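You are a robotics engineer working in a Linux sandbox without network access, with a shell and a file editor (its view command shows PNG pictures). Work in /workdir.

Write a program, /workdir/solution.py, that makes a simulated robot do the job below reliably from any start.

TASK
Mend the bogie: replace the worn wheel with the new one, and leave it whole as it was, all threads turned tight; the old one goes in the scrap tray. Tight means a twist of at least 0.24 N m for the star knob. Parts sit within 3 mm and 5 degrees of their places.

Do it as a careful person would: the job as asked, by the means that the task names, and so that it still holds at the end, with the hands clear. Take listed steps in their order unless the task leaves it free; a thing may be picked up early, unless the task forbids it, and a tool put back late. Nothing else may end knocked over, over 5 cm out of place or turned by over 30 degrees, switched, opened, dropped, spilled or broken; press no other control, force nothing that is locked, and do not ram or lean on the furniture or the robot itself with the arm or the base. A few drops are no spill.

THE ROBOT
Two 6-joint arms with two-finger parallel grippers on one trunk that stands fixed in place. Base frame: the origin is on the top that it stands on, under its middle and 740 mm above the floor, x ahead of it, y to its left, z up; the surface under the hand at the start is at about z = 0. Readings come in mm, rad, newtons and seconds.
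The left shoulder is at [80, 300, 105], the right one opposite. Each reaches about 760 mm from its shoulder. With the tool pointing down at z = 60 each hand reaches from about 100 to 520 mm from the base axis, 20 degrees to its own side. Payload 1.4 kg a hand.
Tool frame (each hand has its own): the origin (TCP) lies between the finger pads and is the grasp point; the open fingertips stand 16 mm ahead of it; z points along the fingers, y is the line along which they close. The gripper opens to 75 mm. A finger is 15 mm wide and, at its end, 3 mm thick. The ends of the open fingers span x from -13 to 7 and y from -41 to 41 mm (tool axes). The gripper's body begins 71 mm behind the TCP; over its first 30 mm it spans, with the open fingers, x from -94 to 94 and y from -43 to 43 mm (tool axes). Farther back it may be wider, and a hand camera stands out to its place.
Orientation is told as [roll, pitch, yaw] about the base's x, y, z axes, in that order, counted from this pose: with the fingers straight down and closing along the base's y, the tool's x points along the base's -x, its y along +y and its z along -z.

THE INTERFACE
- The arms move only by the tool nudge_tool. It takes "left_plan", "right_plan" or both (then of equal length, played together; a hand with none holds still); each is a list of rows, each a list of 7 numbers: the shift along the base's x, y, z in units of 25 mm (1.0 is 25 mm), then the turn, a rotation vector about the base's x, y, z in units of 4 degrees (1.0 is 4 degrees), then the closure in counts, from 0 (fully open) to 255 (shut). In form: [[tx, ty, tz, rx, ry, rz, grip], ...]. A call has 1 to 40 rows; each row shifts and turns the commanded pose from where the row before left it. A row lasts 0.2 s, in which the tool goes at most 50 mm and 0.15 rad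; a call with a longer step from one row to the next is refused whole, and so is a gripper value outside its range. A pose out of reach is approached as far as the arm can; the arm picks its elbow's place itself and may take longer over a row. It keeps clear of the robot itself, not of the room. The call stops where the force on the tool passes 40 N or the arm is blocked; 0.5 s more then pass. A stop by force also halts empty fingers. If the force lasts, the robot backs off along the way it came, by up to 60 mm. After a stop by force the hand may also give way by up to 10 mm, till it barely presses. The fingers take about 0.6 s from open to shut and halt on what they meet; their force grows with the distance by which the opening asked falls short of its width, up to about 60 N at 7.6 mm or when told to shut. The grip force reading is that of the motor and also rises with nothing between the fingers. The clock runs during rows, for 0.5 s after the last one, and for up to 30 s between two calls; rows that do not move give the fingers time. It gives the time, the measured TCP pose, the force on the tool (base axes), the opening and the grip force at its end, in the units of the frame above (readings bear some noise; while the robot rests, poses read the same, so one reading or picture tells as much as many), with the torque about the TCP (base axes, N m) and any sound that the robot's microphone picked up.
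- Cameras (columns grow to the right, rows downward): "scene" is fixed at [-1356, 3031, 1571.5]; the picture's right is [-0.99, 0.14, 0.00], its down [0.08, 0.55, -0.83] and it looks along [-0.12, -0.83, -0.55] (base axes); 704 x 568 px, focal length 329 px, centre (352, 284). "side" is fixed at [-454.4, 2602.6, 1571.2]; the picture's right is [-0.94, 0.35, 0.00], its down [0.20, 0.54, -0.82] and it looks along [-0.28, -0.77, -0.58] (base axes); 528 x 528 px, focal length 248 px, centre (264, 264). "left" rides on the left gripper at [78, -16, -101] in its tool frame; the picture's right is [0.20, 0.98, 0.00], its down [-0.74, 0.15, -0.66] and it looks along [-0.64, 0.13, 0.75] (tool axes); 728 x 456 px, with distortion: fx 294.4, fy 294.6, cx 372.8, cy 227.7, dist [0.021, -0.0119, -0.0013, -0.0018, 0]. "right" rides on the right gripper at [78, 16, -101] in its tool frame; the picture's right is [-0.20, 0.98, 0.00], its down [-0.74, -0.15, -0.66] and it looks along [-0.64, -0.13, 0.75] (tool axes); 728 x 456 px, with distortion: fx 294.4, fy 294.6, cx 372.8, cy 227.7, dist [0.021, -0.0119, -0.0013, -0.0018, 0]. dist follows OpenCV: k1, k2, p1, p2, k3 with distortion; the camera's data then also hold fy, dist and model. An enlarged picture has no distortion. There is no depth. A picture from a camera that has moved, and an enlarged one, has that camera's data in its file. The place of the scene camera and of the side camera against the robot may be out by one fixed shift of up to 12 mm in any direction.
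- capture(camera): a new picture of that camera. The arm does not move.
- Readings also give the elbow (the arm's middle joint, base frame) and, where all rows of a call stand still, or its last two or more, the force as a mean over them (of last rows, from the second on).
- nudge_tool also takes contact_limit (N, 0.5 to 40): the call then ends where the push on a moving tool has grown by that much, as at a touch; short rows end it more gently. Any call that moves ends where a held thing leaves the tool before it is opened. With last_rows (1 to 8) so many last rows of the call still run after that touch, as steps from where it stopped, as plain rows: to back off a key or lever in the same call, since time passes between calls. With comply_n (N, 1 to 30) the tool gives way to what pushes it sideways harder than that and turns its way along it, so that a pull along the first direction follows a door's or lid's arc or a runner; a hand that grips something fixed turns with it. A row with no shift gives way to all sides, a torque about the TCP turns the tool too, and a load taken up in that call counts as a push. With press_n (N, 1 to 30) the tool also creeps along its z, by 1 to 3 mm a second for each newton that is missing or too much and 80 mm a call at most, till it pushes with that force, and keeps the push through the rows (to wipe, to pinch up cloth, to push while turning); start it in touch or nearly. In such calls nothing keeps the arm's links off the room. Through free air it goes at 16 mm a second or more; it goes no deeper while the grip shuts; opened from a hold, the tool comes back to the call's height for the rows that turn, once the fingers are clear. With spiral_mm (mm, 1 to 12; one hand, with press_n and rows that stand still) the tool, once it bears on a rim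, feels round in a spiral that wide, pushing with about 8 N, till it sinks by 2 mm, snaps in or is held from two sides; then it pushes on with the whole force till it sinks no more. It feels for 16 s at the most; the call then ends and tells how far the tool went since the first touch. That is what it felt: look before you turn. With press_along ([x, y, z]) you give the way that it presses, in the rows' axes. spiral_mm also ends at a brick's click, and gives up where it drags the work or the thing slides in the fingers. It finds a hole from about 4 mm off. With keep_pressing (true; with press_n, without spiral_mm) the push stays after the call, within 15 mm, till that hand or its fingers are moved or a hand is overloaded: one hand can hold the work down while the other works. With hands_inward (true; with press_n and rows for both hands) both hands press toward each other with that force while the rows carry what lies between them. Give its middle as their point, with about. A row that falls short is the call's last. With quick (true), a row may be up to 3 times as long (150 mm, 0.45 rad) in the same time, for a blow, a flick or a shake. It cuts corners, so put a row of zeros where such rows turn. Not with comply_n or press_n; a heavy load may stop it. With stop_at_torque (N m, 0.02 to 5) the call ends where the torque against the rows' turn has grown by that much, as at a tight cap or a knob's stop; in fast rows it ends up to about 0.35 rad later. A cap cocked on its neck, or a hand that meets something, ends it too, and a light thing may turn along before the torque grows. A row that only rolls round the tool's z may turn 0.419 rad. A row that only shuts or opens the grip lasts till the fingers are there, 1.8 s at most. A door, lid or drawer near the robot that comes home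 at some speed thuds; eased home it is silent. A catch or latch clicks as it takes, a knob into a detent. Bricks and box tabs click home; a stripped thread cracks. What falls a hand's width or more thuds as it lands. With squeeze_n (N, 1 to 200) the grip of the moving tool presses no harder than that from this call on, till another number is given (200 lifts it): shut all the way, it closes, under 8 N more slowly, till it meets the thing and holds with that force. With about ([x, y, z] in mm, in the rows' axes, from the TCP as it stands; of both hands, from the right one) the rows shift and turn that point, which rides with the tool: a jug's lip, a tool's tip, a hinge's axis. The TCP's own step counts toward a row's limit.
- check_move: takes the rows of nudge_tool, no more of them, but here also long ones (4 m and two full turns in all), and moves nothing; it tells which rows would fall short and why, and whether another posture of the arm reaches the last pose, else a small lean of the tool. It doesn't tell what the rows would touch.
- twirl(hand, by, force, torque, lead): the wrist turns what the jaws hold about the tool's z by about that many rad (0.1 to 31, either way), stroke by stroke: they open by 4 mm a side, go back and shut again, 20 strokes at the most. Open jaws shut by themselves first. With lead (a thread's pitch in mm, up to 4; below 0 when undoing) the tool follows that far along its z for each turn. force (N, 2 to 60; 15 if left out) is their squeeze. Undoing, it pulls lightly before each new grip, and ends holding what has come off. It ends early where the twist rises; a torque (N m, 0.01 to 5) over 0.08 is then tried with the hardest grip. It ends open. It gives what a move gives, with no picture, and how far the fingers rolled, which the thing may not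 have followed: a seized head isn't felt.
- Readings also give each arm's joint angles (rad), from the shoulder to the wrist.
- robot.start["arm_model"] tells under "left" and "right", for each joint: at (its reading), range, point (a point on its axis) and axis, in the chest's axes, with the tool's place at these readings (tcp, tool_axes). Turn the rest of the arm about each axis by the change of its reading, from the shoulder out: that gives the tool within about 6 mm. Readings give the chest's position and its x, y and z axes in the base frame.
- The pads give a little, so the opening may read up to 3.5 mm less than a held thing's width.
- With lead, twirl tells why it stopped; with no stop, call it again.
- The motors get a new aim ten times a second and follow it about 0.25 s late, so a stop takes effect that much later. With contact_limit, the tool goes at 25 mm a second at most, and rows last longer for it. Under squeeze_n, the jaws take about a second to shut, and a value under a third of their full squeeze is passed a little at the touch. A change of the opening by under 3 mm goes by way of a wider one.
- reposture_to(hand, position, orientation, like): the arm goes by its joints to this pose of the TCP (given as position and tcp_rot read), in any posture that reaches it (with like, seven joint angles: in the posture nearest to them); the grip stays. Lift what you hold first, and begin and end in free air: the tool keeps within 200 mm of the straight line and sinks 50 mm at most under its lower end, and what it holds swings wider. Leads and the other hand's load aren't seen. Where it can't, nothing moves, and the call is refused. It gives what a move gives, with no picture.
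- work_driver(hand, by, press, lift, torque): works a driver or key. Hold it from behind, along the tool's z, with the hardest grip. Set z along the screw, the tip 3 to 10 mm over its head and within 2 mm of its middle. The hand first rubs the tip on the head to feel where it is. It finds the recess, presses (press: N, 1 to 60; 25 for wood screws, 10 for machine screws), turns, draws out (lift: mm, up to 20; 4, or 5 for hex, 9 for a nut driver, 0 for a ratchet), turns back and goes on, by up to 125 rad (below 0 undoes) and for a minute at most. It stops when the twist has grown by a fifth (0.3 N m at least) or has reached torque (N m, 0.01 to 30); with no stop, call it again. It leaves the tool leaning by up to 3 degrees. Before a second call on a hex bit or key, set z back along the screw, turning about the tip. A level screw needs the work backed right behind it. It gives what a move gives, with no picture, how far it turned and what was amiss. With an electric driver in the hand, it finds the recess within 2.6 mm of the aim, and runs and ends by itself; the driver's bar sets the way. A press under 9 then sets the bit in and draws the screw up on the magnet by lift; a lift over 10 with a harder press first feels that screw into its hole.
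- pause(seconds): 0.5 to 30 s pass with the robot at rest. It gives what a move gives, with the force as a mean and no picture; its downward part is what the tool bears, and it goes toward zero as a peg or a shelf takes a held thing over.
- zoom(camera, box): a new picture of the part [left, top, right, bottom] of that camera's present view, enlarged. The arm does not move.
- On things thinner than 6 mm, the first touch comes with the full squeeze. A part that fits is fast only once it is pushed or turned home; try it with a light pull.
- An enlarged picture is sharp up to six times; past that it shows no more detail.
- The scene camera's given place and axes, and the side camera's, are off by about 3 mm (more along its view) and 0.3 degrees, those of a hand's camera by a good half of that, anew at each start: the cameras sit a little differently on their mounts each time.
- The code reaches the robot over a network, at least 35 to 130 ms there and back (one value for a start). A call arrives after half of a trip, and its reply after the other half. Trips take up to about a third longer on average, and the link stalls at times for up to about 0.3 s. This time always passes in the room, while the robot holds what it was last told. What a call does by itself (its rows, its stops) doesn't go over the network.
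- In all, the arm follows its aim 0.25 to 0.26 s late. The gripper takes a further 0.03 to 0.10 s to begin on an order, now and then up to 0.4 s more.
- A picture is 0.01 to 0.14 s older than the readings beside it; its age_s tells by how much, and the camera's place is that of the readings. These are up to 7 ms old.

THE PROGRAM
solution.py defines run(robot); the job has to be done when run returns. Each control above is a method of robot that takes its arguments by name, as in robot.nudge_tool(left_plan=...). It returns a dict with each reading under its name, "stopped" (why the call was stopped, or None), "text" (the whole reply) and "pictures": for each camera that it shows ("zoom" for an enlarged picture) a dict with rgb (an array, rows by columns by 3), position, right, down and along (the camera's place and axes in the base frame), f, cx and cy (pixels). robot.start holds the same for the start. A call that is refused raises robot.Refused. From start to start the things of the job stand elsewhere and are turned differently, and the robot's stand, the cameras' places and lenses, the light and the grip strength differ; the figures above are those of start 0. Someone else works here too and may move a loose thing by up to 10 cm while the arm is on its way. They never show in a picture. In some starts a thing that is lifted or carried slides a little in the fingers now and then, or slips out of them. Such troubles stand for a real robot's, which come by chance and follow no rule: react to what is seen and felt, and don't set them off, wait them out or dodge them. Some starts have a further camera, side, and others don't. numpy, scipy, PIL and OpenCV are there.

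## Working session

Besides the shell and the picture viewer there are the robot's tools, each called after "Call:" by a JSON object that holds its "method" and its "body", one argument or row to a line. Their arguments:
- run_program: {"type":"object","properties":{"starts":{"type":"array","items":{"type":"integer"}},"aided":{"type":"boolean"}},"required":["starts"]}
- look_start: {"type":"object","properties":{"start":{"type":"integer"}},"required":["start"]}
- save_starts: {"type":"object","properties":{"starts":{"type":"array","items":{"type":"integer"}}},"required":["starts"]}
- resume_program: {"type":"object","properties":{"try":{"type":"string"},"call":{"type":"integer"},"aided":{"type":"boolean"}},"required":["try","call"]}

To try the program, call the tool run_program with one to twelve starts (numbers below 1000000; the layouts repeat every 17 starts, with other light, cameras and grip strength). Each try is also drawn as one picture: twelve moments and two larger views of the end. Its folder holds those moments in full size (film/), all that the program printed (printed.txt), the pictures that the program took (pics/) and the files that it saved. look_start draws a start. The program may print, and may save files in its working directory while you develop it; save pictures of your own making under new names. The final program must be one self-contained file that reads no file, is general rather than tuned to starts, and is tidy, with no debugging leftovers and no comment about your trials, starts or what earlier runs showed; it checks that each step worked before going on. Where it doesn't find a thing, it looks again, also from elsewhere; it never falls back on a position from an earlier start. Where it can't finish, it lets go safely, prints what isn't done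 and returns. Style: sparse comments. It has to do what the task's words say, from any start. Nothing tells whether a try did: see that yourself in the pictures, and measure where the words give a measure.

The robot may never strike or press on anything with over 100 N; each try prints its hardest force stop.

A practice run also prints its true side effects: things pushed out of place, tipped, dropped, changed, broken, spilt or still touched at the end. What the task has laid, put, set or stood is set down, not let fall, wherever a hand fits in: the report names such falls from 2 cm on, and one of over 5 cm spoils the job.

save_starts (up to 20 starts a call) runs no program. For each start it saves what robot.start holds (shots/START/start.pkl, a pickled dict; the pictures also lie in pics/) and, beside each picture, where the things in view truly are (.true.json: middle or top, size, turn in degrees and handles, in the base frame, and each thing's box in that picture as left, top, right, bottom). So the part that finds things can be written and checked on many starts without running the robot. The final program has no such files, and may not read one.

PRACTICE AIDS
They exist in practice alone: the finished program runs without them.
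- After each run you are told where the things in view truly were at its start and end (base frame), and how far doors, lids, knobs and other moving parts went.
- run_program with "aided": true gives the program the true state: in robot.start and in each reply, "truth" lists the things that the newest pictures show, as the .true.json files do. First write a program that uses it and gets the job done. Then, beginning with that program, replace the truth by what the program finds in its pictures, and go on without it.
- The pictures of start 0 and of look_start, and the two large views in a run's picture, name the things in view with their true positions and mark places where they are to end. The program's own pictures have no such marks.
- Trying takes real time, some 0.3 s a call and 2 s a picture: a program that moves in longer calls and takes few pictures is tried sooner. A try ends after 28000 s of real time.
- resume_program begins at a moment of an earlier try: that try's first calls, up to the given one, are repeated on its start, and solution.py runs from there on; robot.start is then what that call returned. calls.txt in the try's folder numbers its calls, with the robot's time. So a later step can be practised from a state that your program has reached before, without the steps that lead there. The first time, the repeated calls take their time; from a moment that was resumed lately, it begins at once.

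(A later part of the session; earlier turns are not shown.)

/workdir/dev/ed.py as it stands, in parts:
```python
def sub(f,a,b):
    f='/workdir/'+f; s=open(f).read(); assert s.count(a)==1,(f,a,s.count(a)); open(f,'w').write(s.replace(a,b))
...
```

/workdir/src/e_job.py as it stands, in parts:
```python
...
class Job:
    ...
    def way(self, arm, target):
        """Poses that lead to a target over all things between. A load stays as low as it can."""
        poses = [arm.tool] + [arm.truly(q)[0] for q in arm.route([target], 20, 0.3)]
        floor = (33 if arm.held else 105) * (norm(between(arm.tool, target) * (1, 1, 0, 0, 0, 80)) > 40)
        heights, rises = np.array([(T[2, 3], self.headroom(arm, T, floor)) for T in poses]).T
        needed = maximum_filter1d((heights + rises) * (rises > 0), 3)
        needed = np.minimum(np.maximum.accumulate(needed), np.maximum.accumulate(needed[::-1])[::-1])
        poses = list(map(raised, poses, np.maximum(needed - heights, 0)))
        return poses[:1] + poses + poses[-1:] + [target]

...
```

```bash
cd /workdir && cat dev/mk.sh dev/harness.py dev/full.py dev/ed.py dev/common.py dev/lg.py dev/sh.py dev/mv.py; cat dev/w1.py
```

```text
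#!/bin/bash
cd /workdir; if [ -z "$1" ]; then cat src/*.py > solution.py; else cat src/*.py dev/harness.py "$@" > solution.py; fi; python3 -m py_compile solution.py && rm -rf __pycache__

# ---- dev harness
import pickle, time, os, sys
np.set_printoptions(precision=2,suppress=True,linewidth=190)
DEG=np.array([1,1,1,57.3,57.3,57.3])
STD=('clock','left_','right_','chest','left joints','right joints')
class Rec:
    def __init__(s,robot): s._r=robot; s.start=robot.start; s.Refused=robot.Refused; s.log=[]; s.n=0; s.verbose=False
    def __getattr__(s,name):
        if name.startswith('__'): raise AttributeError(name)
        def f(**kw):
            t0=time.time(); r=getattr(s._r,name)(**kw); s.n+=1; r['real']=time.time()-t0
            r2=dict(r); r2['pictures']={k:{**v,'rgb':cv2.imencode('.png',v['rgb'])[1]} for k,v in r['pictures'].items()}
            s.log.append((s.n,name,kw,r2)); s.last=r
            ex=[l for l in r['text'].split('\n') if l and not l.startswith(STD)]
            if name not in('capture','zoom','check_move') and (ex or r['stopped']) and 'every row is' not in r['text'] and 'torque grew' not in r['text']: print(f'  [{s.n}]',' | '.join(ex).replace('; the commanded pose is now the measured one','').replace('hand out of reach, approached as far as the arm can','')[:200])
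            return r
        return f
    def save(s): pickle.dump(s.log,open('log.pkl','wb'))
def brief(a): return f'tool {a.tool[:3,3]} tilt {np.degrees(unrot(a.tool[:3,:3]@FINGERS_DOWN))} F {a.force} w {a.width} lag {((a.aim-a.q)*1000).round()}'
def truth(robot,*names):
    return [(t['name'],t['centre'],t['yaw'],t['tilt']) for t in robot.last.get('truth',[]) if 'centre' in t and any(n in t['name'] for n in names)]
def overlay(v,bodies,name):
    im=v.rgb.clip(0,255).astype('u1')
    for b in bodies:
        if not hasattr(b,'debug'): continue
        local,found,normals,w,miss=b.debug[:5]
        for p,m,ww in zip(found-normals*miss[:,None],miss,w):
            q=tuple(int(x) for x in np.clip(p*16,-1e6,1e6))
            cv2.circle(im,q,12,(0,0,255) if ww<.1 else (0,255,255) if abs(m)<1.2 else (255,0,255),-1,cv2.LINE_AA,4)
    cv2.imwrite(name,im[::-1,::-1,::-1])

class _P(pickle.Pickler):
    def persistent_id(s,o):
        if isinstance(o,Rec): return 'robot'
        if (isinstance(o,type) or callable(o) and hasattr(o,'__code__')) and globals().get(getattr(o,'__name__',''))is o and o.__module__==__name__: return o.__name__
class _U(pickle.Unpickler):
    def persistent_load(s,n): return s.robot if n=='robot' else globals()[n]
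def dump(robot,obj):
    with open(f's{robot.n:03}.pkl','wb') as f: _P(f).dump(obj)
def load(robot,run,n):
    u=_U(open(f'/workdir/runs/{run}/s{n:03}.pkl','rb')); u.robot=robot; robot.n=n; return u.load()

RESUME=None
_track=track; _best=best_fit; R=None; CUR={}
def track(view,body,others,spread,reaches=(16,8,4,2.5)):
    sh=_track(view,body,others,spread,reaches); body.share=sh
    if CUR.get('n')!=R.n: CUR.update(n=R.n,b=[])
    CUR['b'].append(body); overlay(view,CUR['b'],f'o{R.n:03}.jpg'); return sh
def note(*a):
    with open('trace.txt','a') as f: print(R.n,*a,file=f)
def best_fit(*a):
    b,sc=_best(*a); CUR['score']=(round(float(sc),2),round(float(getattr(b,'share',0)),2),len(a[1])); return b,sc
def pz(T): return f'{T[:3,3].round(1)} yaw {np.degrees(yaw_of(T)):.1f} tilt {np.degrees(tilt_of(T)):.1f}' if T is not None else None
def wrapm(cls,name,after):
    f=getattr(cls,name)
    def g(s,*a,**k):
        pre=(R.n,a[0].tool if a and isinstance(a[0],Arm) else None); r=f(s,*a,**k); after(s,r,pre,*a,**k); return r
    setattr(cls,name,g)
def near(p): return [t[1:] for t in truth(R,p.name.split()[-1]) if p.pose is None or norm(t[1][:2]-p.xy)<45]
wrapm(Job,'look',lambda s,r,pre,arm,box=None: note('look',arm.side[0],r.anchored,round(getattr(CUR['b'][-1],'share',0),2),(between(pre[1],arm.tool)*DEG).round(1)))
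wrapm(Job,'confirm',lambda s,r,pre,arm,p,*a: note('  confirm',p.name,r,CUR['score'],pz(p.pose),near(p)))
wrapm(Job,'find',lambda s,r,pre,v,p,*a: note('  find',p.name,r,CUR['score'],pz(p.pose),near(p),round(time.process_time())))
wrapm(Job,'turn',lambda s,r,pre,k,*a,**kw: note('turn',r,R.last['clock'],'over',round(k.over_seat(),2),'spin',round(s.spin(k),2),(between(s.on_knob(k,s.spin(k)),s.arm.tool)*DEG).round(1),s.arm.force,s.arm.torque[2],s.arm.width,near(k)))
wrapm(Arm,'settle',lambda s,r,pre,T,*a,**k: R.n>pre[0] and note('  settle',r,R.n-pre[0],(between(T,s.tool)*DEG).round(1)))
def _fl(s,r,pre,path,opening=None,touching=False,**k):
    if path and not touching:
        with open('lag.txt','a') as f: _print(R.n,s.side[0],'miss',((s.q-path[-1])*1000).round(),'aim',((s.aim-s.q)*1000).round(),between(s.truly(path[-1])[0],s.tool)[:3].round(1),k,file=f)
wrapm(Arm,'follow',_fl)
wrapm(Job,'reach_down',lambda s,r,pre,*a,**k: R.n>pre[0]+2 and note('  reach_down',R.n-pre[0]))
wrapm(Job,'line_up',lambda s,r,pre,p,rim,tol: note('  line_up',R.n-pre[0],(between(rim,p.pose)*DEG).round(1)))
wrapm(Job,'ease_over',lambda s,r,pre,p,rim,tol: note('  eased',R.n-pre[0],(between(rim,p.pose)*DEG).round(1),s.arm.force))
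def run(robot):
    global R
    R=robot=Rec(robot); t0=time.time(); job=None
    try:
        if RESUME: job,first=load(robot,*RESUME)
        else:
            job=Job(robot); job.find_bogie(); note('flaws',job.arm.flaws*np.r_[[1000]*12,1,1,1]); job.search(job.new,job.tray); first=0
        for i,(step,part,words) in enumerate(job.steps()):
            if i<first: continue
            dump(robot,(job,i)); note('STEP',words); job.attempt(step,part)
        print('done')
    except Failed as e: print('FAILED',e,robot.n)
    finally:
        robot.save(); print('real',round(time.time()-t0),'cpu',round(time.process_time()))
    job.leave()
_print=print
def print(*a,**k):
    _print(*a,**k)
    if 'file' not in k: note('PRINT',*a)
def sub(f,a,b):
    f='/workdir/'+f; s=open(f).read(); assert s.count(a)==1,(f,a,s.count(a)); open(f,'w').write(s.replace(a,b))
A,V,S,D,J='src/a_base.py','src/b_vision.py','src/c_shapes.py','src/d_arm.py','src/e_job.py'
def meth(f,name,new):
    import re
    f='/workdir/'+f; s=open(f).read(); m=list(re.finditer(r'^( *)def '+name+r'\(',s,re.M)); assert len(m)==1,(name,len(m)); m=m[0]
    e=re.compile(r'\n+ {0,%d}\S'%len(m.group(1))).search(s,m.end()); end=e.start() if e else len(s)-1
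    if not new: open(f,'w').write(s[:m.start()].rstrip('\n')+s[end:]); return
    open(f,'w').write(s[:m.start()]+new.strip('\n')+s[end:])
import sys,pickle,glob,time,json,os; sys.path.insert(0,'/workdir/dev')
for _f in sorted(glob.glob('/workdir/src/*.py')): exec(compile(open(_f).read(),_f,'exec'))
from show import pics
from montage import montage
np.set_printoptions(precision=2,suppress=True,linewidth=170)
def draw(v,bodies,s=1.0):
    im=cv2.resize(v.rgb.clip(0,255).astype('u1'),None,fx=s,fy=s,interpolation=cv2.INTER_CUBIC)
    for b in bodies:
        if not hasattr(b,'debug'): continue
        local,found,normals,w,miss=b.debug[:5]
        for p,m,ww in zip(v.project(apply(b.pose,local)),miss,w):
            q=tuple(int(x) for x in np.clip(((p+.5)*s-.5)*16,-1e6,1e6))
            cv2.circle(im,q,14,(0,0,255) if ww<.1 else (0,255,255) if abs(m)<1.2 else (255,0,255),-1,cv2.LINE_AA,4)
    return im[::-1,::-1].copy()
def toolp(r,h): return pose(r[h+'_position'],Rotation.from_euler('xyz',r[h+'_tcp_rot']).as_matrix()@FINGERS_DOWN)
DEG=np.array([1,1,1,57.3,57.3,57.3])
class FakeRobot:
    def __init__(s,start=0): s.start=pickle.load(open(f'/workdir/shots/{start}/start.pkl','rb'))
def log(run): return pickle.load(open(f'/workdir/runs/{run}/log.pkl','rb'))
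def pic_of(e):
    p=dict(list(e[3]['pictures'].values())[0]); p['rgb']=cv2.imdecode(p['rgb'],1); return p
class _U(pickle.Unpickler):
    def persistent_load(s,n): return None if n=='robot' else globals()[n]
def state(run,n): return _U(open(f'/workdir/runs/{run}/s{n:03}.pkl','rb')).load()[0]
def view_at(arm,e):
    arm.note(e[3]) if arm.side+'_position' in e[3] else None
    v=View(pic_of(e)); v.camera=arm.tool@arm.mount; return v
def pz(T): return f'{T[:3,3].round(2)} rot {np.degrees(unrot(T[:3,:3])).round(2)}'
from common import *
run=sys.argv[1]; a,b=int(sys.argv[2]),int(sys.argv[3]); rows=len(sys.argv)>4
for n,name,kw,r in log(run):
    if a<=n<=b:
        h='right' if 'right_plan' in kw else 'left'
        pl=kw.get(h+'_plan')
        if h+'_position' not in r: print(n,name); continue
        print(n,name,len(pl) if pl else '',{k:v for k,v in kw.items() if 'plan' not in k},r['clock'],r[h+'_position'],np.array(r[h+'_joint angles'])[[0,1,3,4,5,6]].round(3).tolist(),r[h+'_ft_force'],r[h+'_ft_torque'][2],r[h+'_width'],r['stopped'] or '')
        if rows and pl: print(np.array(pl)*[25,25,25,4,4,4,1])
from common import *
L={e[0]:e for e in log(sys.argv[1]) if e[3]['pictures']}
idx=[int(i) for i in sys.argv[4:]]
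montage([pic_of(L[i])['rgb'][::-1,::-1].copy() for i in idx],'pics/a.png',int(sys.argv[2]),int(sys.argv[3]),[str(i) for i in idx])
from common import *
# when did things move (truth)
for run in sys.argv[2:]:
    last=None
    for n,name,kw,r in log(run):
        t=[(t['centre'],t['yaw'],t['tilt']) for t in r.get('truth',[]) if 'centre' in t and t['name']==sys.argv[1]]
        if t and t!=last: print(run,n,r.get('clock'),t); last=t
# drop parts on purpose to get pictures of them lying over
def run(robot):
    global R
    R=robot=Rec(robot); job,_=load(robot,'027_start5',182); arm=job.arm
    for p in job.parts: p.fallen=False; p.grip-=10
    arm.limits=Arm(type('X',(),{'start':pickle.load(open('/workdir/shots/5/start.pkl','rb'))}),'left').limits
    try:
        k=job.knobs[0]
        for rnd in range(2):
            job.approach(arm,k)
            b=arm.bearing(k.middle)
            if rnd==0: g=arm.leaned(fingers_down(k.xy,k.pose[2,3]+12,b)@pose(-PADS),0.78)
            else: g=arm.leaned(fingers_down(k.middle[:2],17,b)@pose(-PADS),0.78)
            note(clearance(apply(g,hand_points(50)),job.things(k)),arm.posture(g),arm.clears_robot(raised(g,30),g))
            break
        for p,spot,lean in ((k,(200,-60),1.5),(k,(200,-60),1.2)):
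            pass
    finally: robot.save()
```

```bash
cd /workdir && cp -r src /tmp/src_030 && python3 - <<'E'
import sys; sys.path.insert(0,'dev')
from ed import *
sub(J,"floor = (33 if arm.held else 105)","floor = (39 if arm.held else 105)")
E
dev/mk.sh dev/full.py
```

```text
(no output)
```

Call:
{"method": "run_program", "body": {
  "starts": [10,14,15,8,20,22,25,26,30,36,38,41],
  "aided": true
}}

```text
start 10: the program ran to its end; ended at 658 s after 292 calls; force stops 0; side effects: none; picture: runs/030_start10/film.png
truly, at the start (base frame, mm): scrap tray middle [259.0, 430.0, 18.0], turned -90.0 degrees; leaflet middle [519.0, 17.0, 133.0], turned -89.0 degrees
truly, at the end (base frame, mm): wheel middle [259.0, 198.0, 38.0], turned -90.0 degrees; wheel middle [259.0, 102.0, 38.0], turned -70.0 degrees; wheel guard middle [259.0, 151.0, 65.0], turned -90.0 degrees; star knob middle [259.0, 198.0, 70.0], turned 178.0 degrees; star knob middle [259.0, 102.0, 70.0], turned -72.0 degrees; worn wheel middle [258.0, 434.0, 17.0], turned -29.0 degrees; scrap tray top [259.0, 430.0, 4.0], turned -90.0 degrees; scrap tray middle [259.0, 430.0, 18.0], turned -90.0 degrees; leaflet middle [519.0, 17.0, 133.0], turned -89.0 degrees
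done
real 915 cpu 46

start 14: the program ran to its end; ended at 657 s after 312 calls; force stops 0; side effects: none; picture: runs/030_start14/film.png
truly, at the start (base frame, mm): wheel middle [309.0, 298.0, 38.0], turned -90.0 degrees; wheel middle [275.0, 62.0, 13.0], turned -157.0 degrees; wheel guard middle [309.0, 250.0, 65.0], turned -90.0 degrees; star knob middle [309.0, 298.0, 70.0], turned -90.0 degrees; scrap tray top [309.0, 530.0, 4.0], turned -90.0 degrees; leaflet middle [577.0, 147.0, 133.0], turned -74.0 degrees; scrap tray middle [309.0, 530.0, 18.0], turned -90.0 degrees
truly, at the end (base frame, mm): wheel middle [309.0, 298.0, 38.0], turned -90.0 degrees; wheel middle [309.0, 202.0, 38.0], turned -120.0 degrees; wheel guard middle [309.0, 250.0, 65.0], turned -90.0 degrees; star knob middle [309.0, 298.0, 70.0], turned -41.0 degrees; star knob middle [309.0, 202.0, 70.0], turned -89.0 degrees; worn wheel middle [307.0, 530.0, 17.0], turned -29.0 degrees; scrap tray top [309.0, 530.0, 4.0], turned -90.0 degrees; scrap tray middle [309.0, 530.0, 18.0], turned -90.0 degrees
  [27] left : row 1 (row 1: the arm can't take that pose from this posture; short by 0.0 mm and 0.052 rad)
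  [38] left : row 1 (row 1: the arm can't take that pose from this posture; short by 0.0 mm and 0.052 rad)
  [64] left : row 1 (row 1: the arm can't take that pose from this posture; short by 0.0 mm and 0.052 rad)
done
real 880 cpu 47

start 15: the program ran to its end; ended at 636 s after 300 calls; force stops 0; side effects: none; picture: runs/030_start15/film.png
truly, at the start (base frame, mm): wheel middle [309.0, 248.0, 38.0], turned -90.0 degrees; scrap tray top [309.0, 480.0, 4.0], turned -90.0 degrees; leaflet middle [570.0, 230.0, 133.0], turned -101.0 degrees; scrap tray middle [309.0, 480.0, 18.0], turned -90.0 degrees
truly, at the end (base frame, mm): wheel middle [309.0, 248.0, 38.0], turned -90.0 degrees; wheel middle [309.0, 152.0, 38.0], turned -119.0 degrees; wheel guard middle [309.0, 200.0, 65.0], turned -90.0 degrees; star knob middle [309.0, 248.0, 70.0], turned -51.0 degrees; star knob middle [309.0, 152.0, 70.0], turned -135.0 degrees; worn wheel middle [307.0, 480.0, 17.0], turned -27.0 degrees; scrap tray top [309.0, 480.0, 4.0], turned -90.0 degrees; scrap tray middle [309.0, 480.0, 18.0], turned -90.0 degrees; leaflet middle [570.0, 230.0, 133.0], turned -101.0 degrees
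done
real 877 cpu 43

start 8: the program ran to its end; ended at 724 s after 341 calls; force stops 0; side effects: none; picture: runs/030_start8/film.png
truly, at the start (base frame, mm): wheel middle [394.0, 169.0, 38.0], turned -135.0 degrees; wheel guard middle [360.0, 135.0, 65.0], turned -135.0 degrees; star knob middle [394.0, 169.0, 70.0], turned -135.0 degrees; scrap tray top [558.0, 333.0, 4.0], turned -135.0 degrees; scrap tray middle [558.0, 333.0, 18.0], turned -135.0 degrees; leaflet middle [638.0, 0.0, 133.0], turned -147.0 degrees
truly, at the end (base frame, mm): wheel middle [394.0, 169.0, 38.0], turned -135.0 degrees; wheel middle [326.0, 101.0, 38.0], turned -15.0 degrees; wheel guard middle [360.0, 136.0, 65.0], turned -135.0 degrees; star knob middle [394.0, 169.0, 70.0], turned -141.0 degrees; star knob middle [326.0, 101.0, 70.0], turned -153.0 degrees; worn wheel middle [560.0, 336.0, 17.0], turned -60.0 degrees; scrap tray top [559.0, 333.0, 4.0], turned -135.0 degrees; scrap tray middle [559.0, 333.0, 18.0], turned -135.0 degrees
  [59] left : row 1 (row 1: the arm can't take that pose from this posture; short by 0.0 mm and 0.052 rad)
  [60] left : row 13 (row 13: joint 4 at its end (1 is at the shoulder); short by 3.0 mm and 0.14 rad)
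  [69] left : row 1 (row 1: the arm can't take that pose from this posture; short by 0.0 mm and 0.052 rad)
  [70] left : row 12 (row 12: joint 4 at its end (1 is at the shoulder); short by 3.0 mm and 0.07 rad)
  [75] left : row 1 (row 1: the arm can't take that pose from this posture; short by 0.0 mm and 0.052 rad)
  [76] left : row 12 (row 12: joint 4 at its end (1 is at the shoulder); short by 3.0 mm and 0.14 rad)
done
real 966 cpu 51

start 20: the program ran to its end; ended at 692 s after 309 calls; force stops 0; side effects: none; picture: runs/030_start20/film.png
truly, at the start (base frame, mm): wheel middle [309.0, 198.0, 38.0], turned -90.0 degrees; wheel guard middle [309.0, 150.0, 65.0], turned -90.0 degrees; scrap tray top [309.0, 430.0, 4.0], turned -90.0 degrees; scrap tray middle [309.0, 430.0, 18.0], turned -90.0 degrees; leaflet middle [579.0, 105.0, 133.0], turned -83.0 degrees
truly, at the end (base frame, mm): wheel middle [309.0, 198.0, 38.0], turned -90.0 degrees; wheel middle [309.0, 102.0, 38.0], turned 26.0 degrees; wheel guard middle [309.0, 150.0, 65.0], turned -90.0 degrees; star knob middle [309.0, 198.0, 70.0], turned -179.0 degrees; star knob middle [309.0, 102.0, 70.0], turned -35.0 degrees; worn wheel middle [309.0, 431.0, 17.0], turned -42.0 degrees; scrap tray top [309.0, 430.0, 4.0], turned -90.0 degrees; scrap tray middle [309.0, 430.0, 18.0], turned -90.0 degrees
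done
real 973 cpu 51

start 22: the program ran to its end; ended at 657 s after 262 calls; force stops 0; side effects: none; picture: runs/030_start22/film.png
truly, at the start (base frame, mm): wheel guard middle [259.0, 150.0, 65.0], turned -90.0 degrees; scrap tray middle [259.0, 430.0, 18.0], turned -90.0 degrees; leaflet middle [577.0, 137.0, 133.0], turned -91.0 degrees
truly, at the end (base frame, mm): wheel middle [259.0, 198.0, 38.0], turned -90.0 degrees; wheel middle [259.0, 102.0, 38.0], turned -29.0 degrees; wheel guard middle [259.0, 150.0, 65.0], turned -90.0 degrees; star knob middle [259.0, 198.0, 70.0], turned 152.0 degrees; star knob middle [259.0, 102.0, 70.0], turned -40.0 degrees; worn wheel middle [259.0, 434.0, 17.0], turned -27.0 degrees; scrap tray top [259.0, 430.0, 4.0], turned -90.0 degrees; scrap tray middle [259.0, 430.0, 18.0], turned -90.0 degrees; leaflet middle [577.0, 137.0, 133.0], turned -91.0 degrees
done
real 908 cpu 43

start 25: the program ran to its end; ended at 759 s after 361 calls; force stops 0; side effects: none; picture: runs/030_start25/film.png
truly, at the start (base frame, mm): wheel middle [394.0, 169.0, 38.0], turned -135.0 degrees; wheel middle [61.0, -140.0, 13.0], turned -81.0 degrees; wheel guard middle [360.0, 135.0, 65.0], turned -135.0 degrees; star knob middle [394.0, 169.0, 70.0], turned -135.0 degrees; scrap tray top [558.0, 333.0, 4.0], turned -135.0 degrees; scrap tray middle [558.0, 333.0, 18.0], turned -135.0 degrees; leaflet middle [638.0, 0.0, 133.0], turned -147.0 degrees
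truly, at the end (base frame, mm): wheel middle [394.0, 169.0, 38.0], turned -135.0 degrees; wheel middle [326.0, 101.0, 38.0], turned 2.0 degrees; wheel guard middle [360.0, 136.0, 65.0], turned -135.0 degrees; star knob middle [394.0, 169.0, 70.0], turned -141.0 degrees; star knob middle [326.0, 101.0, 70.0], turned -163.0 degrees; worn wheel middle [563.0, 333.0, 17.0], turned -60.0 degrees; scrap tray top [558.0, 333.0, 4.0], turned -135.0 degrees; scrap tray middle [558.0, 333.0, 18.0], turned -135.0 degrees
  [25] left : row 1 (row 1: the arm can't take that pose from this posture; short by 0.0 mm and 0.052 rad)
  [57] left : row 1 (row 1: the arm can't take that pose from this posture; short by 0.0 mm and 0.052 rad)
  [58] left : row 12 (row 12: joint 4 at its end (1 is at the shoulder); short by 2.0 mm and 0.07 rad)
  [63] left : row 1 (row 1: the arm can't take that pose from this posture; short by 0.0 mm and 0.052 rad)
  [64] left : row 13 (row 13: joint 4 at its end (1 is at the shoulder); short by 3.0 mm and 0.07 rad)
  [69] left : row 1 (row 1: the arm can't take that pose from this posture; short by 0.0 mm and 0.052 rad)
  [70] left : row 12 (row 12: joint 4 at its end (1 is at the shoulder); short by 3.0 mm and 0.14 rad)
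  [80] left : row 1 (row 1: the arm can't take that pose from this posture; short by 0.0 mm and 0.052 rad)
  [81] left : row 12 (row 12: joint 4 at its end (1 is at the shoulder); short by 3.0 mm and 0.14 rad)
  [90] left : row 1 (row 1: the arm can't take that pose from this posture; short by 0.0 mm and 0.052 rad)
  [91] left : row 10 (row 10: joint 4 at its end (1 is at the shoulder); short by 2.0 mm and 0.14 rad)
done
real 988 cpu 56

start 26: the program ran to its end; ended at 681 s after 304 calls; force stops 0; side effects: none; picture: runs/030_start26/film.png
truly, at the start (base frame, mm): wheel middle [259.0, 248.0, 38.0], turned -90.0 degrees; wheel guard middle [259.0, 200.0, 65.0], turned -90.0 degrees; star knob middle [259.0, 248.0, 70.0], turned -90.0 degrees; star knob middle [259.0, 152.0, 70.0], turned -90.0 degrees; worn wheel middle [259.0, 152.0, 38.0], turned -90.0 degrees; scrap tray top [259.0, 480.0, 4.0], turned -90.0 degrees; leaflet middle [496.0, 166.0, 133.0], turned -72.0 degrees; scrap tray middle [259.0, 480.0, 18.0], turned -90.0 degrees
truly, at the end (base frame, mm): wheel middle [259.0, 248.0, 38.0], turned -90.0 degrees; wheel middle [259.0, 152.0, 38.0], turned -79.0 degrees; wheel guard middle [259.0, 200.0, 65.0], turned -91.0 degrees; star knob middle [259.0, 248.0, 70.0], turned 40.0 degrees; star knob middle [259.0, 152.0, 70.0], turned -152.0 degrees; worn wheel middle [256.0, 479.0, 17.0], turned -31.0 degrees; scrap tray middle [259.0, 480.0, 18.0], turned -90.0 degrees; leaflet middle [496.0, 166.0, 133.0], turned -72.0 degrees
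done
real 893 cpu 42

start 30: the program ran to its end; ended at 850 s after 507 calls; force stops 0; side effects: none; picture: runs/030_start30/film.png
truly, at the start (base frame, mm): scrap tray top [209.0, 430.0, 4.0], turned -90.0 degrees; leaflet middle [494.0, 202.0, 133.0], turned -83.0 degrees; scrap tray middle [209.0, 430.0, 18.0], turned -90.0 degrees
truly, at the end (base frame, mm): wheel middle [209.0, 198.0, 38.0], turned -90.0 degrees; wheel middle [209.0, 102.0, 38.0], turned -121.0 degrees; wheel guard middle [209.0, 151.0, 65.0], turned -90.0 degrees; star knob middle [209.0, 198.0, 70.0], turned -155.0 degrees; star knob middle [209.0, 102.0, 70.0], turned -155.0 degrees; worn wheel middle [209.0, 431.0, 17.0], turned -35.0 degrees; scrap tray top [209.0, 430.0, 4.0], turned -90.0 degrees; scrap tray middle [209.0, 430.0, 18.0], turned -90.0 degrees; leaflet middle [494.0, 202.0, 133.0], turned -83.0 degrees
Trying again: the fingers don't get round the left knob.
Trying again: the left hand can't get to where the left knob is or has to go.
Trying again: the left hand can't get to where the left knob is or has to go.
Trying again: the fingers don't get round the left knob.
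done
real 1128 cpu 72

start 36: the program ran to its end; ended at 751 s after 358 calls; force stops 0; side effects: none; picture: runs/030_start36/film.png
truly, at the start (base frame, mm): wheel middle [448.0, 91.0, 38.0], turned 180.0 degrees; wheel middle [25.0, 109.0, 13.0], turned -112.0 degrees; wheel guard middle [400.0, 91.0, 65.0], turned -180.0 degrees; star knob middle [448.0, 91.0, 70.0], turned -180.0 degrees; worn wheel middle [352.0, 91.0, 38.0], turned 180.0 degrees; leaflet middle [427.0, -123.0, 133.0], turned -171.0 degrees; scrap tray middle [680.0, 91.0, 18.0], turned -180.0 degrees
truly, at the end (base frame, mm): wheel middle [448.0, 91.0, 38.0], turned 180.0 degrees; wheel guard middle [400.0, 91.0, 65.0], turned 180.0 degrees; star knob middle [448.0, 91.0, 70.0], turned 163.0 degrees; star knob middle [352.0, 91.0, 70.0], turned 162.0 degrees; worn wheel middle [683.0, 91.0, 17.0], turned -162.0 degrees; scrap tray top [681.0, 91.0, 4.0], turned -180.0 degrees; leaflet middle [427.0, -123.0, 133.0], turned -171.0 degrees
done
real 1021 cpu 52

start 38: the program ran to its end; ended at 699 s after 297 calls; force stops 0; side effects: none; picture: runs/030_start38/film.png
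truly, at the start (base frame, mm): wheel middle [430.0, 199.0, 13.0], turned 34.0 degrees; wheel guard middle [309.0, 150.0, 65.0], turned -90.0 degrees; scrap tray top [309.0, 430.0, 4.0], turned -90.0 degrees; scrap tray middle [309.0, 430.0, 18.0], turned -90.0 degrees; leaflet middle [638.0, 241.0, 133.0], turned -83.0 degrees
truly, at the end (base frame, mm): wheel middle [309.0, 198.0, 38.0], turned -90.0 degrees; wheel middle [309.0, 102.0, 38.0], turned 24.0 degrees; wheel guard middle [309.0, 150.0, 65.0], turned -91.0 degrees; star knob middle [309.0, 198.0, 70.0], turned -121.0 degrees; star knob middle [309.0, 102.0, 70.0], turned -5.0 degrees; worn wheel middle [309.0, 432.0, 17.0], turned -42.0 degrees; scrap tray top [309.0, 430.0, 4.0], turned -90.0 degrees; scrap tray middle [309.0, 430.0, 18.0], turned -90.0 degrees
  [23] left : row 1 (row 1: the arm can't take that pose from this posture; short by 0.0 mm and 0.052 rad)
  [66] left : row 1 (row 1: the arm can't take that pose from this posture; short by 0.0 mm and 0.052 rad)
  [74] left : row 1 (row 1: the arm can't take that pose from this posture; short by 0.0 mm and 0.052 rad)
  [82] left : row 1 (row 1: the arm can't take that pose from this posture; short by 0.0 mm and 0.052 rad)
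done
real 945 cpu 47

start 41: the program ran to its end; ended at 706 s after 333 calls; force stops 0; side effects: none; picture: runs/030_start41/film.png
truly, at the start (base frame, mm): wheel middle [323.0, -197.0, 13.0], turned -62.0 degrees; scrap tray top [309.0, 430.0, 4.0], turned -90.0 degrees; leaflet middle [514.0, 141.0, 133.0], turned -90.0 degrees; scrap tray middle [309.0, 430.0, 18.0], turned -90.0 degrees
truly, at the end (base frame, mm): wheel middle [309.0, 198.0, 38.0], turned -90.0 degrees; wheel middle [309.0, 102.0, 38.0], turned 44.0 degrees; wheel guard middle [309.0, 151.0, 65.0], turned -90.0 degrees; star knob middle [309.0, 198.0, 70.0], turned -125.0 degrees; star knob middle [309.0, 102.0, 70.0], turned 154.0 degrees; worn wheel middle [313.0, 432.0, 17.0], turned -42.0 degrees; scrap tray top [309.0, 430.0, 4.0], turned -90.0 degrees; scrap tray middle [309.0, 430.0, 18.0], turned -90.0 degrees; leaflet middle [514.0, 141.0, 133.0], turned -90.0 degrees
done
real 967 cpu 51
```

```bash
cd /workdir; grep -n "STEP\|PRINT" runs/030_start30/trace.txt; awk '$1>=60' runs/030_start30/trace.txt | cut -c1-220 | sed -n 1,10p
```

```text
20:34 STEP take off the right knob
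40:66 STEP take off the left knob
60:98 STEP take off the guard
69:112 STEP put the worn wheel in the scrap tray
80:128 STEP fit the new wheel
99:153 STEP fit the guard
112:171 STEP fit the left knob
118:211 PRINT Trying again: the fingers don't get round the left knob.
139:253 PRINT Trying again: the left hand can't get to where the left knob is or has to go.
144:279 PRINT Trying again: the left hand can't get to where the left knob is or has to go.
171:344 PRINT Trying again: the fingers don't get round the left knob.
185:409 STEP fit the right knob
204:441 STEP screw the right knob tight
219:471 STEP screw the left knob tight
234:506 PRINT done
235:506 PRINT real 1128 cpu 72
60 look l True 0.8 [ 0.  -0.4  0.   0.  -0.1  0. ]
60   confirm right knob True (0.85, 0.89, 1) [219.5 103.4  89.3] yaw -17.3 tilt 2.5 [([210.0, 103.0, 98.0], -21.0, 0)]
63 look l True 1.0 [-0.4  0.1  0.1  0.   0.2 -0. ]
63   confirm right knob True (0.77, 0.85, 1) [127.7 102.7  15.8] yaw -167.8 tilt 1.1 [([121.0, 106.0, 22.0], -171.0, 1)]
66 look l True 0.97 [ 0.1  1.1 -0.1  0.1  0.   0. ]
66   confirm right knob True (0.73, 0.8, 3) [128.9 101.9   1.5] yaw -167.3 tilt 1.2 [([121.0, 106.0, 9.0], -171.0, 0)]
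66 STEP take off the left knob
68 look l True 0.76 [-0.9 -0.8  0.2 -0.2  0.  -0.1]
68   confirm left knob True (0.84, 0.94, 3) [213.  199.3  61.2] yaw -86.5 tilt 0.1 [([209.0, 198.0, 70.0], -90.0, 0)]
70 turn True 175.6 over 0.74 spin 2.04 [-1.5  0.1 -2.4  0.7  0.8 -0. ] [ -1.6  -1.6 -14.8] -0.08 32.3 [([209.0, 198.0, 71.0], 124.0, 0)]
```

```bash
cd /workdir && OMP_NUM_THREADS=1 python3 dev/lg.py 030_start25 54 65 r | cut -c1-250
```

```text
54 zoom
55 nudge_tool 16 {'quick': True} 156.7 [400.1, 172.2, 81.1] [0.485, 0.33, 1.616, 1.232, 1.595, -1.885] [-0.7, -1.5, 1.3] -0.01 51.7 
[[  0.     0.     0.     0.     0.     0.    79.  ]
 [ -1.48   2.09  -2.67   0.22  -1.06  -0.16  79.  ]
 [ -1.61  -4.8   -5.95   0.36   3.2  -21.04  79.  ]
 [  1.21   0.71   0.51  -0.83   0.69 -20.01  79.  ]
 [  1.28   0.44   0.38  -0.81   0.7  -20.02  79.  ]
 [  0.3    0.56   0.96  -0.8    0.65 -20.02  79.  ]
 [  2.78  -0.87   6.16  -1.47  -1.9  -20.04  79.  ]
 [  0.71  -0.26  -0.16   0.05   0.36 -20.04  79.  ]
 [  0.39  -0.39  -0.33   0.07   0.36 -20.04  79.  ]
 [  0.03  -0.4   -0.48   0.08   0.36 -20.04  79.  ]
 [  1.98   5.62  -0.59   0.09   0.37 -19.04  79.  ]
 [  0.     0.     0.     0.     0.     0.    79.  ]
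 [  0.     0.     0.     0.     0.     0.    79.  ]
 [ -0.24   0.13 -22.27   0.95   1.84   0.    79.  ]
 [ -0.39   0.2  -11.32   0.3    0.57   0.    79.  ]
 [ -0.1    0.05  -2.49  -0.    -0.     0.    79.  ]]
56 nudge_tool 16 {'quick': True} 160.7 [392.0, 167.6, 79.9] [0.279, 0.326, 1.618, 1.251, 1.606, 1.892] [-2.2, 0.0, -10.5] -0.09 32.8 
[[  0.     0.     0.     0.     0.     0.   255.  ]
 [ -2.24  -3.66  10.62   1.09  -1.02  18.07 255.  ]
 [  1.66   6.46   0.54   0.61  -0.83  18.63 255.  ]
 [ -0.78   0.3    0.39   0.61  -0.8   17.62 255.  ]
 [ -0.9    0.07   0.22   0.62  -0.77  17.62 255.  ]
 [ -0.93  -0.17   0.04   0.63  -0.75  17.62 255.  ]
 [ -0.88  -0.41  -0.13   0.64  -0.74  17.62 255.  ]
 [ -5.44   1.1    2.63   0.47  -1.06  17.62 255.  ]
 [  5.04  -2.76   3.29  -0.51  -2.81  17.64 255.  ]
 [ -0.39  -0.76  -0.5   -0.04  -0.47  17.64 255.  ]
 [ -0.15  -0.73  -0.55  -0.03  -0.49  17.64 255.  ]
 [  0.12  -0.67  -0.49  -0.04  -0.51  17.64 255.  ]
 [  0.34  -0.52  -0.43  -0.05  -0.52  17.64 255.  ]
 [ -1.75  -6.19  -0.3   -0.07  -0.54  16.64 255.  ]
 [  0.22  -0.06  17.41   0.02   0.07   0.   255.  ]
 [ -0.17   0.05   2.75   0.     0.     0.   255.  ]]
57 nudge_tool 18 {'quick': True} 162.6 [393.3, 167.9, 79.2] [0.278, 0.328, 1.616, 1.248, 1.607, 1.894] [0.5, -0.5, -0.5] 0.02 51.7 
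[[  0.     0.     0.     0.     0.     0.    79.  ]
 [ -0.18   3.35   9.63  -0.89   0.31  -1.66  79.  ]
 [  0.29   1.09 -15.35   0.16   3.03 -20.74  79.  ]
 [ -1.89  -4.71   0.62  -0.98   0.55 -21.72  79.  ]
 [  0.79   1.07   0.57  -0.93   0.55 -20.72  79.  ]
 [  0.99   0.87   0.46  -0.9    0.56 -20.72  79.  ]
 [  1.12   0.6    0.32  -0.86   0.57 -20.72  79.  ]
 [  1.13   0.29   0.17  -0.84   0.6  -20.72  79.  ]
 [  1.66  -0.32   6.91  -1.53  -2.09 -20.74  79.  ]
 [  0.59  -0.2   -0.19   0.02   0.26 -20.74  79.  ]
 [  0.21  -0.33  -0.38   0.03   0.26 -20.74  79.  ]
 [ -0.14  -0.41  -0.51   0.04   0.27 -20.74  79.  ]
 [  1.79   5.58  -0.61   0.04   0.28 -19.74  79.  ]
 [  0.     0.     0.     0.     0.     0.    79.  ]
 [  0.     0.     0.     0.     0.     0.    79.  ]
 [ -0.19   0.11 -21.82   0.92   1.77   0.    79.  ]
 [ -0.4    0.21 -11.77   0.33   0.64   0.    79.  ]
 [ -0.1    0.05  -2.49  -0.    -0.     0.    79.  ]]
58 nudge_tool 34 {} 165.6 [394.1, 167.6, 130.5] [0.304, 0.517, 1.154, 1.518, 1.6, 0.801] [-5.5, 2.3, -3.1] 0.03 51.7 
[[ 0.43 -0.12 37.59 -0.44 -1.55 -0.   79.  ]
 [ 0.17  1.19 -7.94  0.18  1.51 -4.02 79.  ]
 [ 0.17  1.19 -7.94  0.18  1.51 -4.02 79.  ]
 [-0.02  0.24  0.26 -0.55  0.39 -7.58 79.  ]
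 [ 0.02  0.2   0.29 -0.56  0.37 -7.58 79.  ]
 [-0.42 -1.08  0.3  -0.57  0.36 -7.79 79.  ]
 [-0.88 -2.25  0.15 -0.29  0.17 -4.19 79.  ]
 [-0.88 -2.25  0.15 -0.29  0.17 -4.19 79.  ]
 [ 0.12  0.08  0.3  -0.58  0.33 -7.58 79.  ]
 [ 0.17  0.14  0.27 -0.55  0.31 -7.58 79.  ]
 [ 0.35  0.41  0.21 -0.44  0.27 -7.59 79.  ]
 [ 0.34  0.39  0.18 -0.43  0.27 -7.59 79.  ]
 [ 0.36  0.36  0.17 -0.42  0.26 -7.59 79.  ]
 [ 0.39  0.32  0.15 -0.41  0.26 -7.59 79.  ]
 [ 0.4   0.29  0.13 -0.41  0.26 -7.59 79.  ]
 [ 0.41  0.25  0.11 -0.4   0.26 -7.59 79.  ]
 [ 0.42  0.2   0.09 -0.39  0.26 -7.59 79.  ]
 [ 0.41  0.16  0.07 -0.38  0.26 -7.59 79.  ]
 [-0.85  0.65  1.12 -0.54 -0.2  -7.59 79.  ]
 [ 2.42 -0.79  5.92 -1.11 -1.94 -7.6  79.  ]
 [ 0.33  0.04 -0.   -0.06  0.13 -7.61 79.  ]
 [ 0.29  0.01 -0.03 -0.06  0.12 -7.61 79.  ]
 [ 0.25 -0.01 -0.06 -0.05  0.12 -7.61 79.  ]
 [ 0.21 -0.04 -0.08 -0.05  0.11 -7.61 79.  ]
 [ 0.16 -0.06 -0.11 -0.04  0.11 -7.61 79.  ]
 [ 0.08 -0.05 -0.15 -0.04  0.11 -7.61 79.  ]
 [ 0.07 -0.1  -0.15 -0.04  0.1  -7.61 79.  ]
 [ 0.02 -0.11 -0.17 -0.03  0.1  -7.61 79.  ]
 [-0.04 -0.11 -0.19 -0.03  0.1  -7.61 79.  ]
 [-0.09 -0.11 -0.21 -0.03  0.1  -7.61 79.  ]
 [-0.14 -0.11 -0.22 -0.02  0.09 -7.61 79.  ]
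 [ 0.51  1.67 -0.23 -0.02  0.09 -7.31 79.  ]
 [ 1.48  4.16 -0.16 -0.02  0.07 -5.   79.  ]
 [-0.11 -0.08 -0.07 -0.    0.02 -1.9  79.  ]]
59 nudge_tool 23 {} 170.9 [395.9, 167.8, 103.8] [0.506, 0.3, 1.567, 1.299, 1.602, -1.88] [4.0, -2.3, 1.0] 0.05 51.7 
[[ -3.17  -0.39   2.17  -0.4   -0.65  -4.63  79.  ]
 [ -3.17  -0.39   2.17  -0.4   -0.65  -4.63  79.  ]
 [ -4.42   2.85  -1.05  -0.15   0.26  -7.81  79.  ]
 [ -3.67   3.06  -1.08  -0.15   0.24  -7.81  79.  ]
 [ -2.91   3.17  -1.11  -0.15   0.23  -7.81  79.  ]
 [ -2.15   3.16  -1.14  -0.15   0.21  -7.81  79.  ]
 [ -1.4    3.05  -1.17  -0.16   0.2   -7.81  79.  ]
 [ -0.68   2.83  -1.21  -0.16   0.18  -7.81  79.  ]
 [  0.05   2.63  -1.23  -0.11   0.15  -7.81  79.  ]
 [ 30.04 -24.7   -9.64   0.25   0.95  -7.81  79.  ]
 [ -9.87   4.89   8.3   -0.15   0.21  -7.81  79.  ]
 [ -2.57   1.61  -0.83   0.13   0.89  -7.81  79.  ]
 [  7.25  -3.26  -2.78  -0.97  -1.51  -7.81  79.  ]
 [  0.22   0.1   -1.36  -0.04   0.1   -7.81  79.  ]
 [  0.17   0.08  -1.39  -0.03   0.1   -7.81  79.  ]
 [  0.12   0.06  -1.41  -0.03   0.1   -7.81  79.  ]
 [  0.06   0.05  -1.43  -0.03   0.1   -7.81  79.  ]
 [  0.01   0.04  -1.45  -0.02   0.1   -7.81  79.  ]
 [ -0.05   0.04  -1.47  -0.02   0.09  -7.81  79.  ]
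 [ -0.1    0.04  -1.48  -0.02   0.09  -7.81  79.  ]
 [  0.68   2.16  -1.49  -0.01   0.09  -7.45  79.  ]
 [  1.38   3.94  -1.11  -0.01   0.07  -5.21  79.  ]
 [ -0.11  -0.04  -0.39  -0.     0.02  -1.95  79.  ]]
60 nudge_tool 2 {} 171.9 [398.8, 173.3, 102.7] [0.489, 0.321, 1.543, 1.321, 1.602, -1.892] [-5.2, 1.3, -1.6] 0.04 51.7 
[[ 2.6   5.09 -6.38  1.63  2.81  1.43 79.  ]
 [ 0.78  1.25  0.04 -0.02  0.19  0.2  79.  ]]
61 nudge_tool 5 {} 173.5 [399.6, 172.8, 84.8] [0.489, 0.323, 1.611, 1.243, 1.602, -1.89] [-0.4, -0.7, 0.0] -0.06 51.7 
[[-0.67 -0.38 -5.82 -0.27 -1.46  0.31 79.  ]
 [-0.14  0.14 -5.59 -0.17  0.15  0.28 79.  ]
 [-0.05  0.52 -6.75  0.05  0.27  0.28 79.  ]
 [-0.14  0.44 -6.    0.11  0.35  0.21 79.  ]
 [-0.07  0.16 -2.    0.04  0.12  0.07 79.  ]]
62 nudge_tool 16 {'quick': True} 177.6 [392.2, 167.9, 83.8] [0.265, 0.319, 1.614, 1.251, 1.581, 1.859] [-3.6, 0.7, -11.6] -0.11 32.1 
[[  0.     0.     0.     0.     0.     0.   255.  ]
 [ -1.72  -5.1    7.47   0.84  -0.25  16.03 255.  ]
 [  1.61   6.19   0.57   0.71  -0.63  18.62 255.  ]
 [ -0.75   0.29   0.46   0.71  -0.61  17.66 255.  ]
 [ -0.86   0.06   0.33   0.71  -0.59  17.66 255.  ]
 [ -0.88  -0.19   0.18   0.72  -0.57  17.66 255.  ]
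 [ -0.81  -0.44   0.02   0.72  -0.55  17.66 255.  ]
 [ -5.02   0.95   2.61   0.56  -0.85  17.66 255.  ]
 [  4.73  -2.65   3.6   -0.45  -2.65  17.68 255.  ]
 [ -0.34  -0.78  -0.37   0.02  -0.28  17.68 255.  ]
 [ -0.11  -0.74  -0.45   0.02  -0.29  17.68 255.  ]
 [  0.14  -0.68  -0.43   0.02  -0.3   17.68 255.  ]
 [  0.35  -0.52  -0.42   0.01  -0.31  17.68 255.  ]
 [ -1.8   -6.18  -0.33  -0.01  -0.32  16.67 255.  ]
 [  0.19  -0.06  17.41   0.02   0.07   0.   255.  ]
 [ -0.17   0.05   2.75   0.     0.     0.   255.  ]]
63 nudge_tool 18 {'quick': True} 179.4 [393.2, 167.7, 82.9] [0.265, 0.321, 1.614, 1.248, 1.581, 1.862] [-0.8, 0.6, 0.2] 0.0 52.0 
[[  0.     0.     0.     0.     0.     0.    79.  ]
 [  0.48   3.65   8.22   1.2   -0.29  -2.02  79.  ]
 [  1.24   6.92 -15.39   0.29   3.61 -21.33  79.  ]
 [ -1.76  -4.75   0.71  -0.85   1.04 -21.61  79.  ]
 [  0.87   0.97   0.78  -0.8    1.02 -20.61  79.  ]
 [  1.1    0.74   0.75  -0.77   1.01 -20.61  79.  ]
 [  1.23   0.44   0.65  -0.73   1.   -20.61  79.  ]
 [  1.23   0.12   0.49  -0.7    1.01 -20.61  79.  ]
 [  1.72  -0.46   7.2   -1.39  -1.69 -20.63  79.  ]
 [  0.65  -0.33   0.04   0.18   0.65 -20.64  79.  ]
 [  0.26  -0.41  -0.22   0.21   0.65 -20.64  79.  ]
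 [ -0.12  -0.45  -0.45   0.24   0.66 -20.64  79.  ]
 [  1.72   5.62  -0.65   0.26   0.68 -19.63  79.  ]
 [  0.     0.     0.     0.     0.     0.    79.  ]
 [  0.     0.     0.     0.     0.     0.    79.  ]
 [ -0.12   0.07 -21.34   0.88   1.7    0.    79.  ]
 [ -0.4    0.21 -12.25   0.37   0.71   0.    79.  ]
 [ -0.1    0.05  -2.49  -0.    -0.     0.    79.  ]]
64 nudge_tool 33 {} 182.7 [394.0, 169.4, 130.5] [0.311, 0.532, 1.129, 1.52, 1.59, 0.62] [-5.4, 2.2, -2.9] 0.01 52.0 
[[ 0.44 -0.12 34.42 -0.42 -1.55 -0.   79.  ]
 [ 0.28  1.59 -7.98  0.32  1.38 -4.15 79.  ]
 [ 0.28  1.59 -7.98  0.32  1.38 -4.15 79.  ]
 [ 0.19  1.07  0.07 -0.21  0.19 -7.83 79.  ]
 [ 0.22  0.99  0.1  -0.2   0.22 -7.84 79.  ]
 [-0.7  -1.7   0.21 -0.31  0.27 -8.23 79.  ]
 [-0.56 -1.47  0.14 -0.18  0.15 -4.2  79.  ]
 [-0.56 -1.47  0.14 -0.18  0.15 -4.2  79.  ]
 [ 0.27  0.47  0.28 -0.36  0.29 -7.82 79.  ]
 [ 0.31  0.45  0.29 -0.35  0.29 -7.82 79.  ]
 [ 0.41  0.41  0.3  -0.34  0.3  -7.82 79.  ]
 [ 0.41  0.39  0.29 -0.33  0.3  -7.82 79.  ]
 [ 0.44  0.35  0.28 -0.32  0.3  -7.82 79.  ]
 [ 0.46  0.31  0.27 -0.31  0.3  -7.82 79.  ]
 [ 0.48  0.27  0.26 -0.3   0.31 -7.82 79.  ]
 [ 0.49  0.22  0.24 -0.29  0.31 -7.82 79.  ]
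 [ 0.49  0.18  0.22 -0.28  0.32 -7.82 79.  ]
 [ 0.49  0.13  0.2  -0.28  0.32 -7.82 79.  ]
 [-3.47  1.77  4.57 -0.58 -0.57 -7.82 79.  ]
 [ 5.11 -1.96  2.71 -0.79 -1.45 -7.83 79.  ]
 [ 0.37  0.01  0.12  0.06  0.2  -7.83 79.  ]
 [ 0.33 -0.02  0.08  0.07  0.2  -7.83 79.  ]
 [ 0.28 -0.04  0.04  0.08  0.21 -7.83 79.  ]
 [ 0.22 -0.07  0.01  0.08  0.21 -7.83 79.  ]
 [ 0.13 -0.06 -0.05  0.09  0.21 -7.83 79.  ]
 [ 0.12 -0.11 -0.07  0.1   0.22 -7.83 79.  ]
 [ 0.06 -0.11 -0.1   0.1   0.23 -7.83 79.  ]
 [-0.01 -0.11 -0.14  0.11  0.23 -7.83 79.  ]
 [-0.07 -0.11 -0.18  0.12  0.24 -7.83 79.  ]
 [-0.13 -0.1  -0.21  0.12  0.24 -7.83 79.  ]
 [ 0.31  1.23 -0.25  0.13  0.25 -7.6  79.  ]
 [ 1.51  4.42 -0.19  0.1   0.19 -5.13 79.  ]
 [-0.03  0.17 -0.09  0.03  0.07 -1.91 79.  ]]
65 nudge_tool 22 {} 187.8 [399.6, 173.6, 104.3] [0.489, 0.291, 1.578, 1.285, 1.609, -1.906] [4.3, -3.1, 1.4] 0.0 52.0 
[[ -2.6    0.12   2.09  -0.27  -0.73  -4.57  79.  ]
 [ -2.6    0.12   2.09  -0.27  -0.73  -4.57  79.  ]
 [ -3.42   3.69  -1.1    0.12   0.13  -7.67  79.  ]
 [ -2.68   3.76  -1.09   0.13   0.14  -7.67  79.  ]
 [ -1.94   3.73  -1.08   0.13   0.16  -7.67  79.  ]
 [ -1.23   3.59  -1.06   0.14   0.17  -7.67  79.  ]
 [ -0.65   3.08  -1.08   0.05   0.22  -7.67  79.  ]
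 [ -0.04   2.67  -1.1    0.03   0.23  -7.67  79.  ]
 [ 24.8  -22.65  -9.44   0.38   1.12  -7.67  79.  ]
 [ -9.79   4.79   8.28  -0.06   0.3   -7.66  79.  ]
 [ -2.42   1.49  -0.74   0.22   0.98  -7.66  79.  ]
 [  7.6   -3.47  -2.69  -0.89  -1.48  -7.66  79.  ]
 [  0.28   0.02  -1.27   0.08   0.21  -7.67  79.  ]
 [  0.23   0.    -1.31   0.08   0.22  -7.67  79.  ]
 [  0.17  -0.01  -1.34   0.09   0.22  -7.67  79.  ]
 [  0.11  -0.02  -1.38   0.09   0.23  -7.67  79.  ]
 [  0.05  -0.02  -1.42   0.1    0.23  -7.66  79.  ]
 [ -0.01  -0.02  -1.45   0.11   0.23  -7.66  79.  ]
 [ -0.06  -0.01  -1.48   0.11   0.24  -7.66  79.  ]
 [  0.55   1.75  -1.51   0.12   0.25  -7.37  79.  ]
 [  1.49   4.3   -1.14   0.09   0.19  -5.04  79.  ]
 [ -0.1   -0.05  -0.4    0.03   0.06  -1.92  79.  ]]
```

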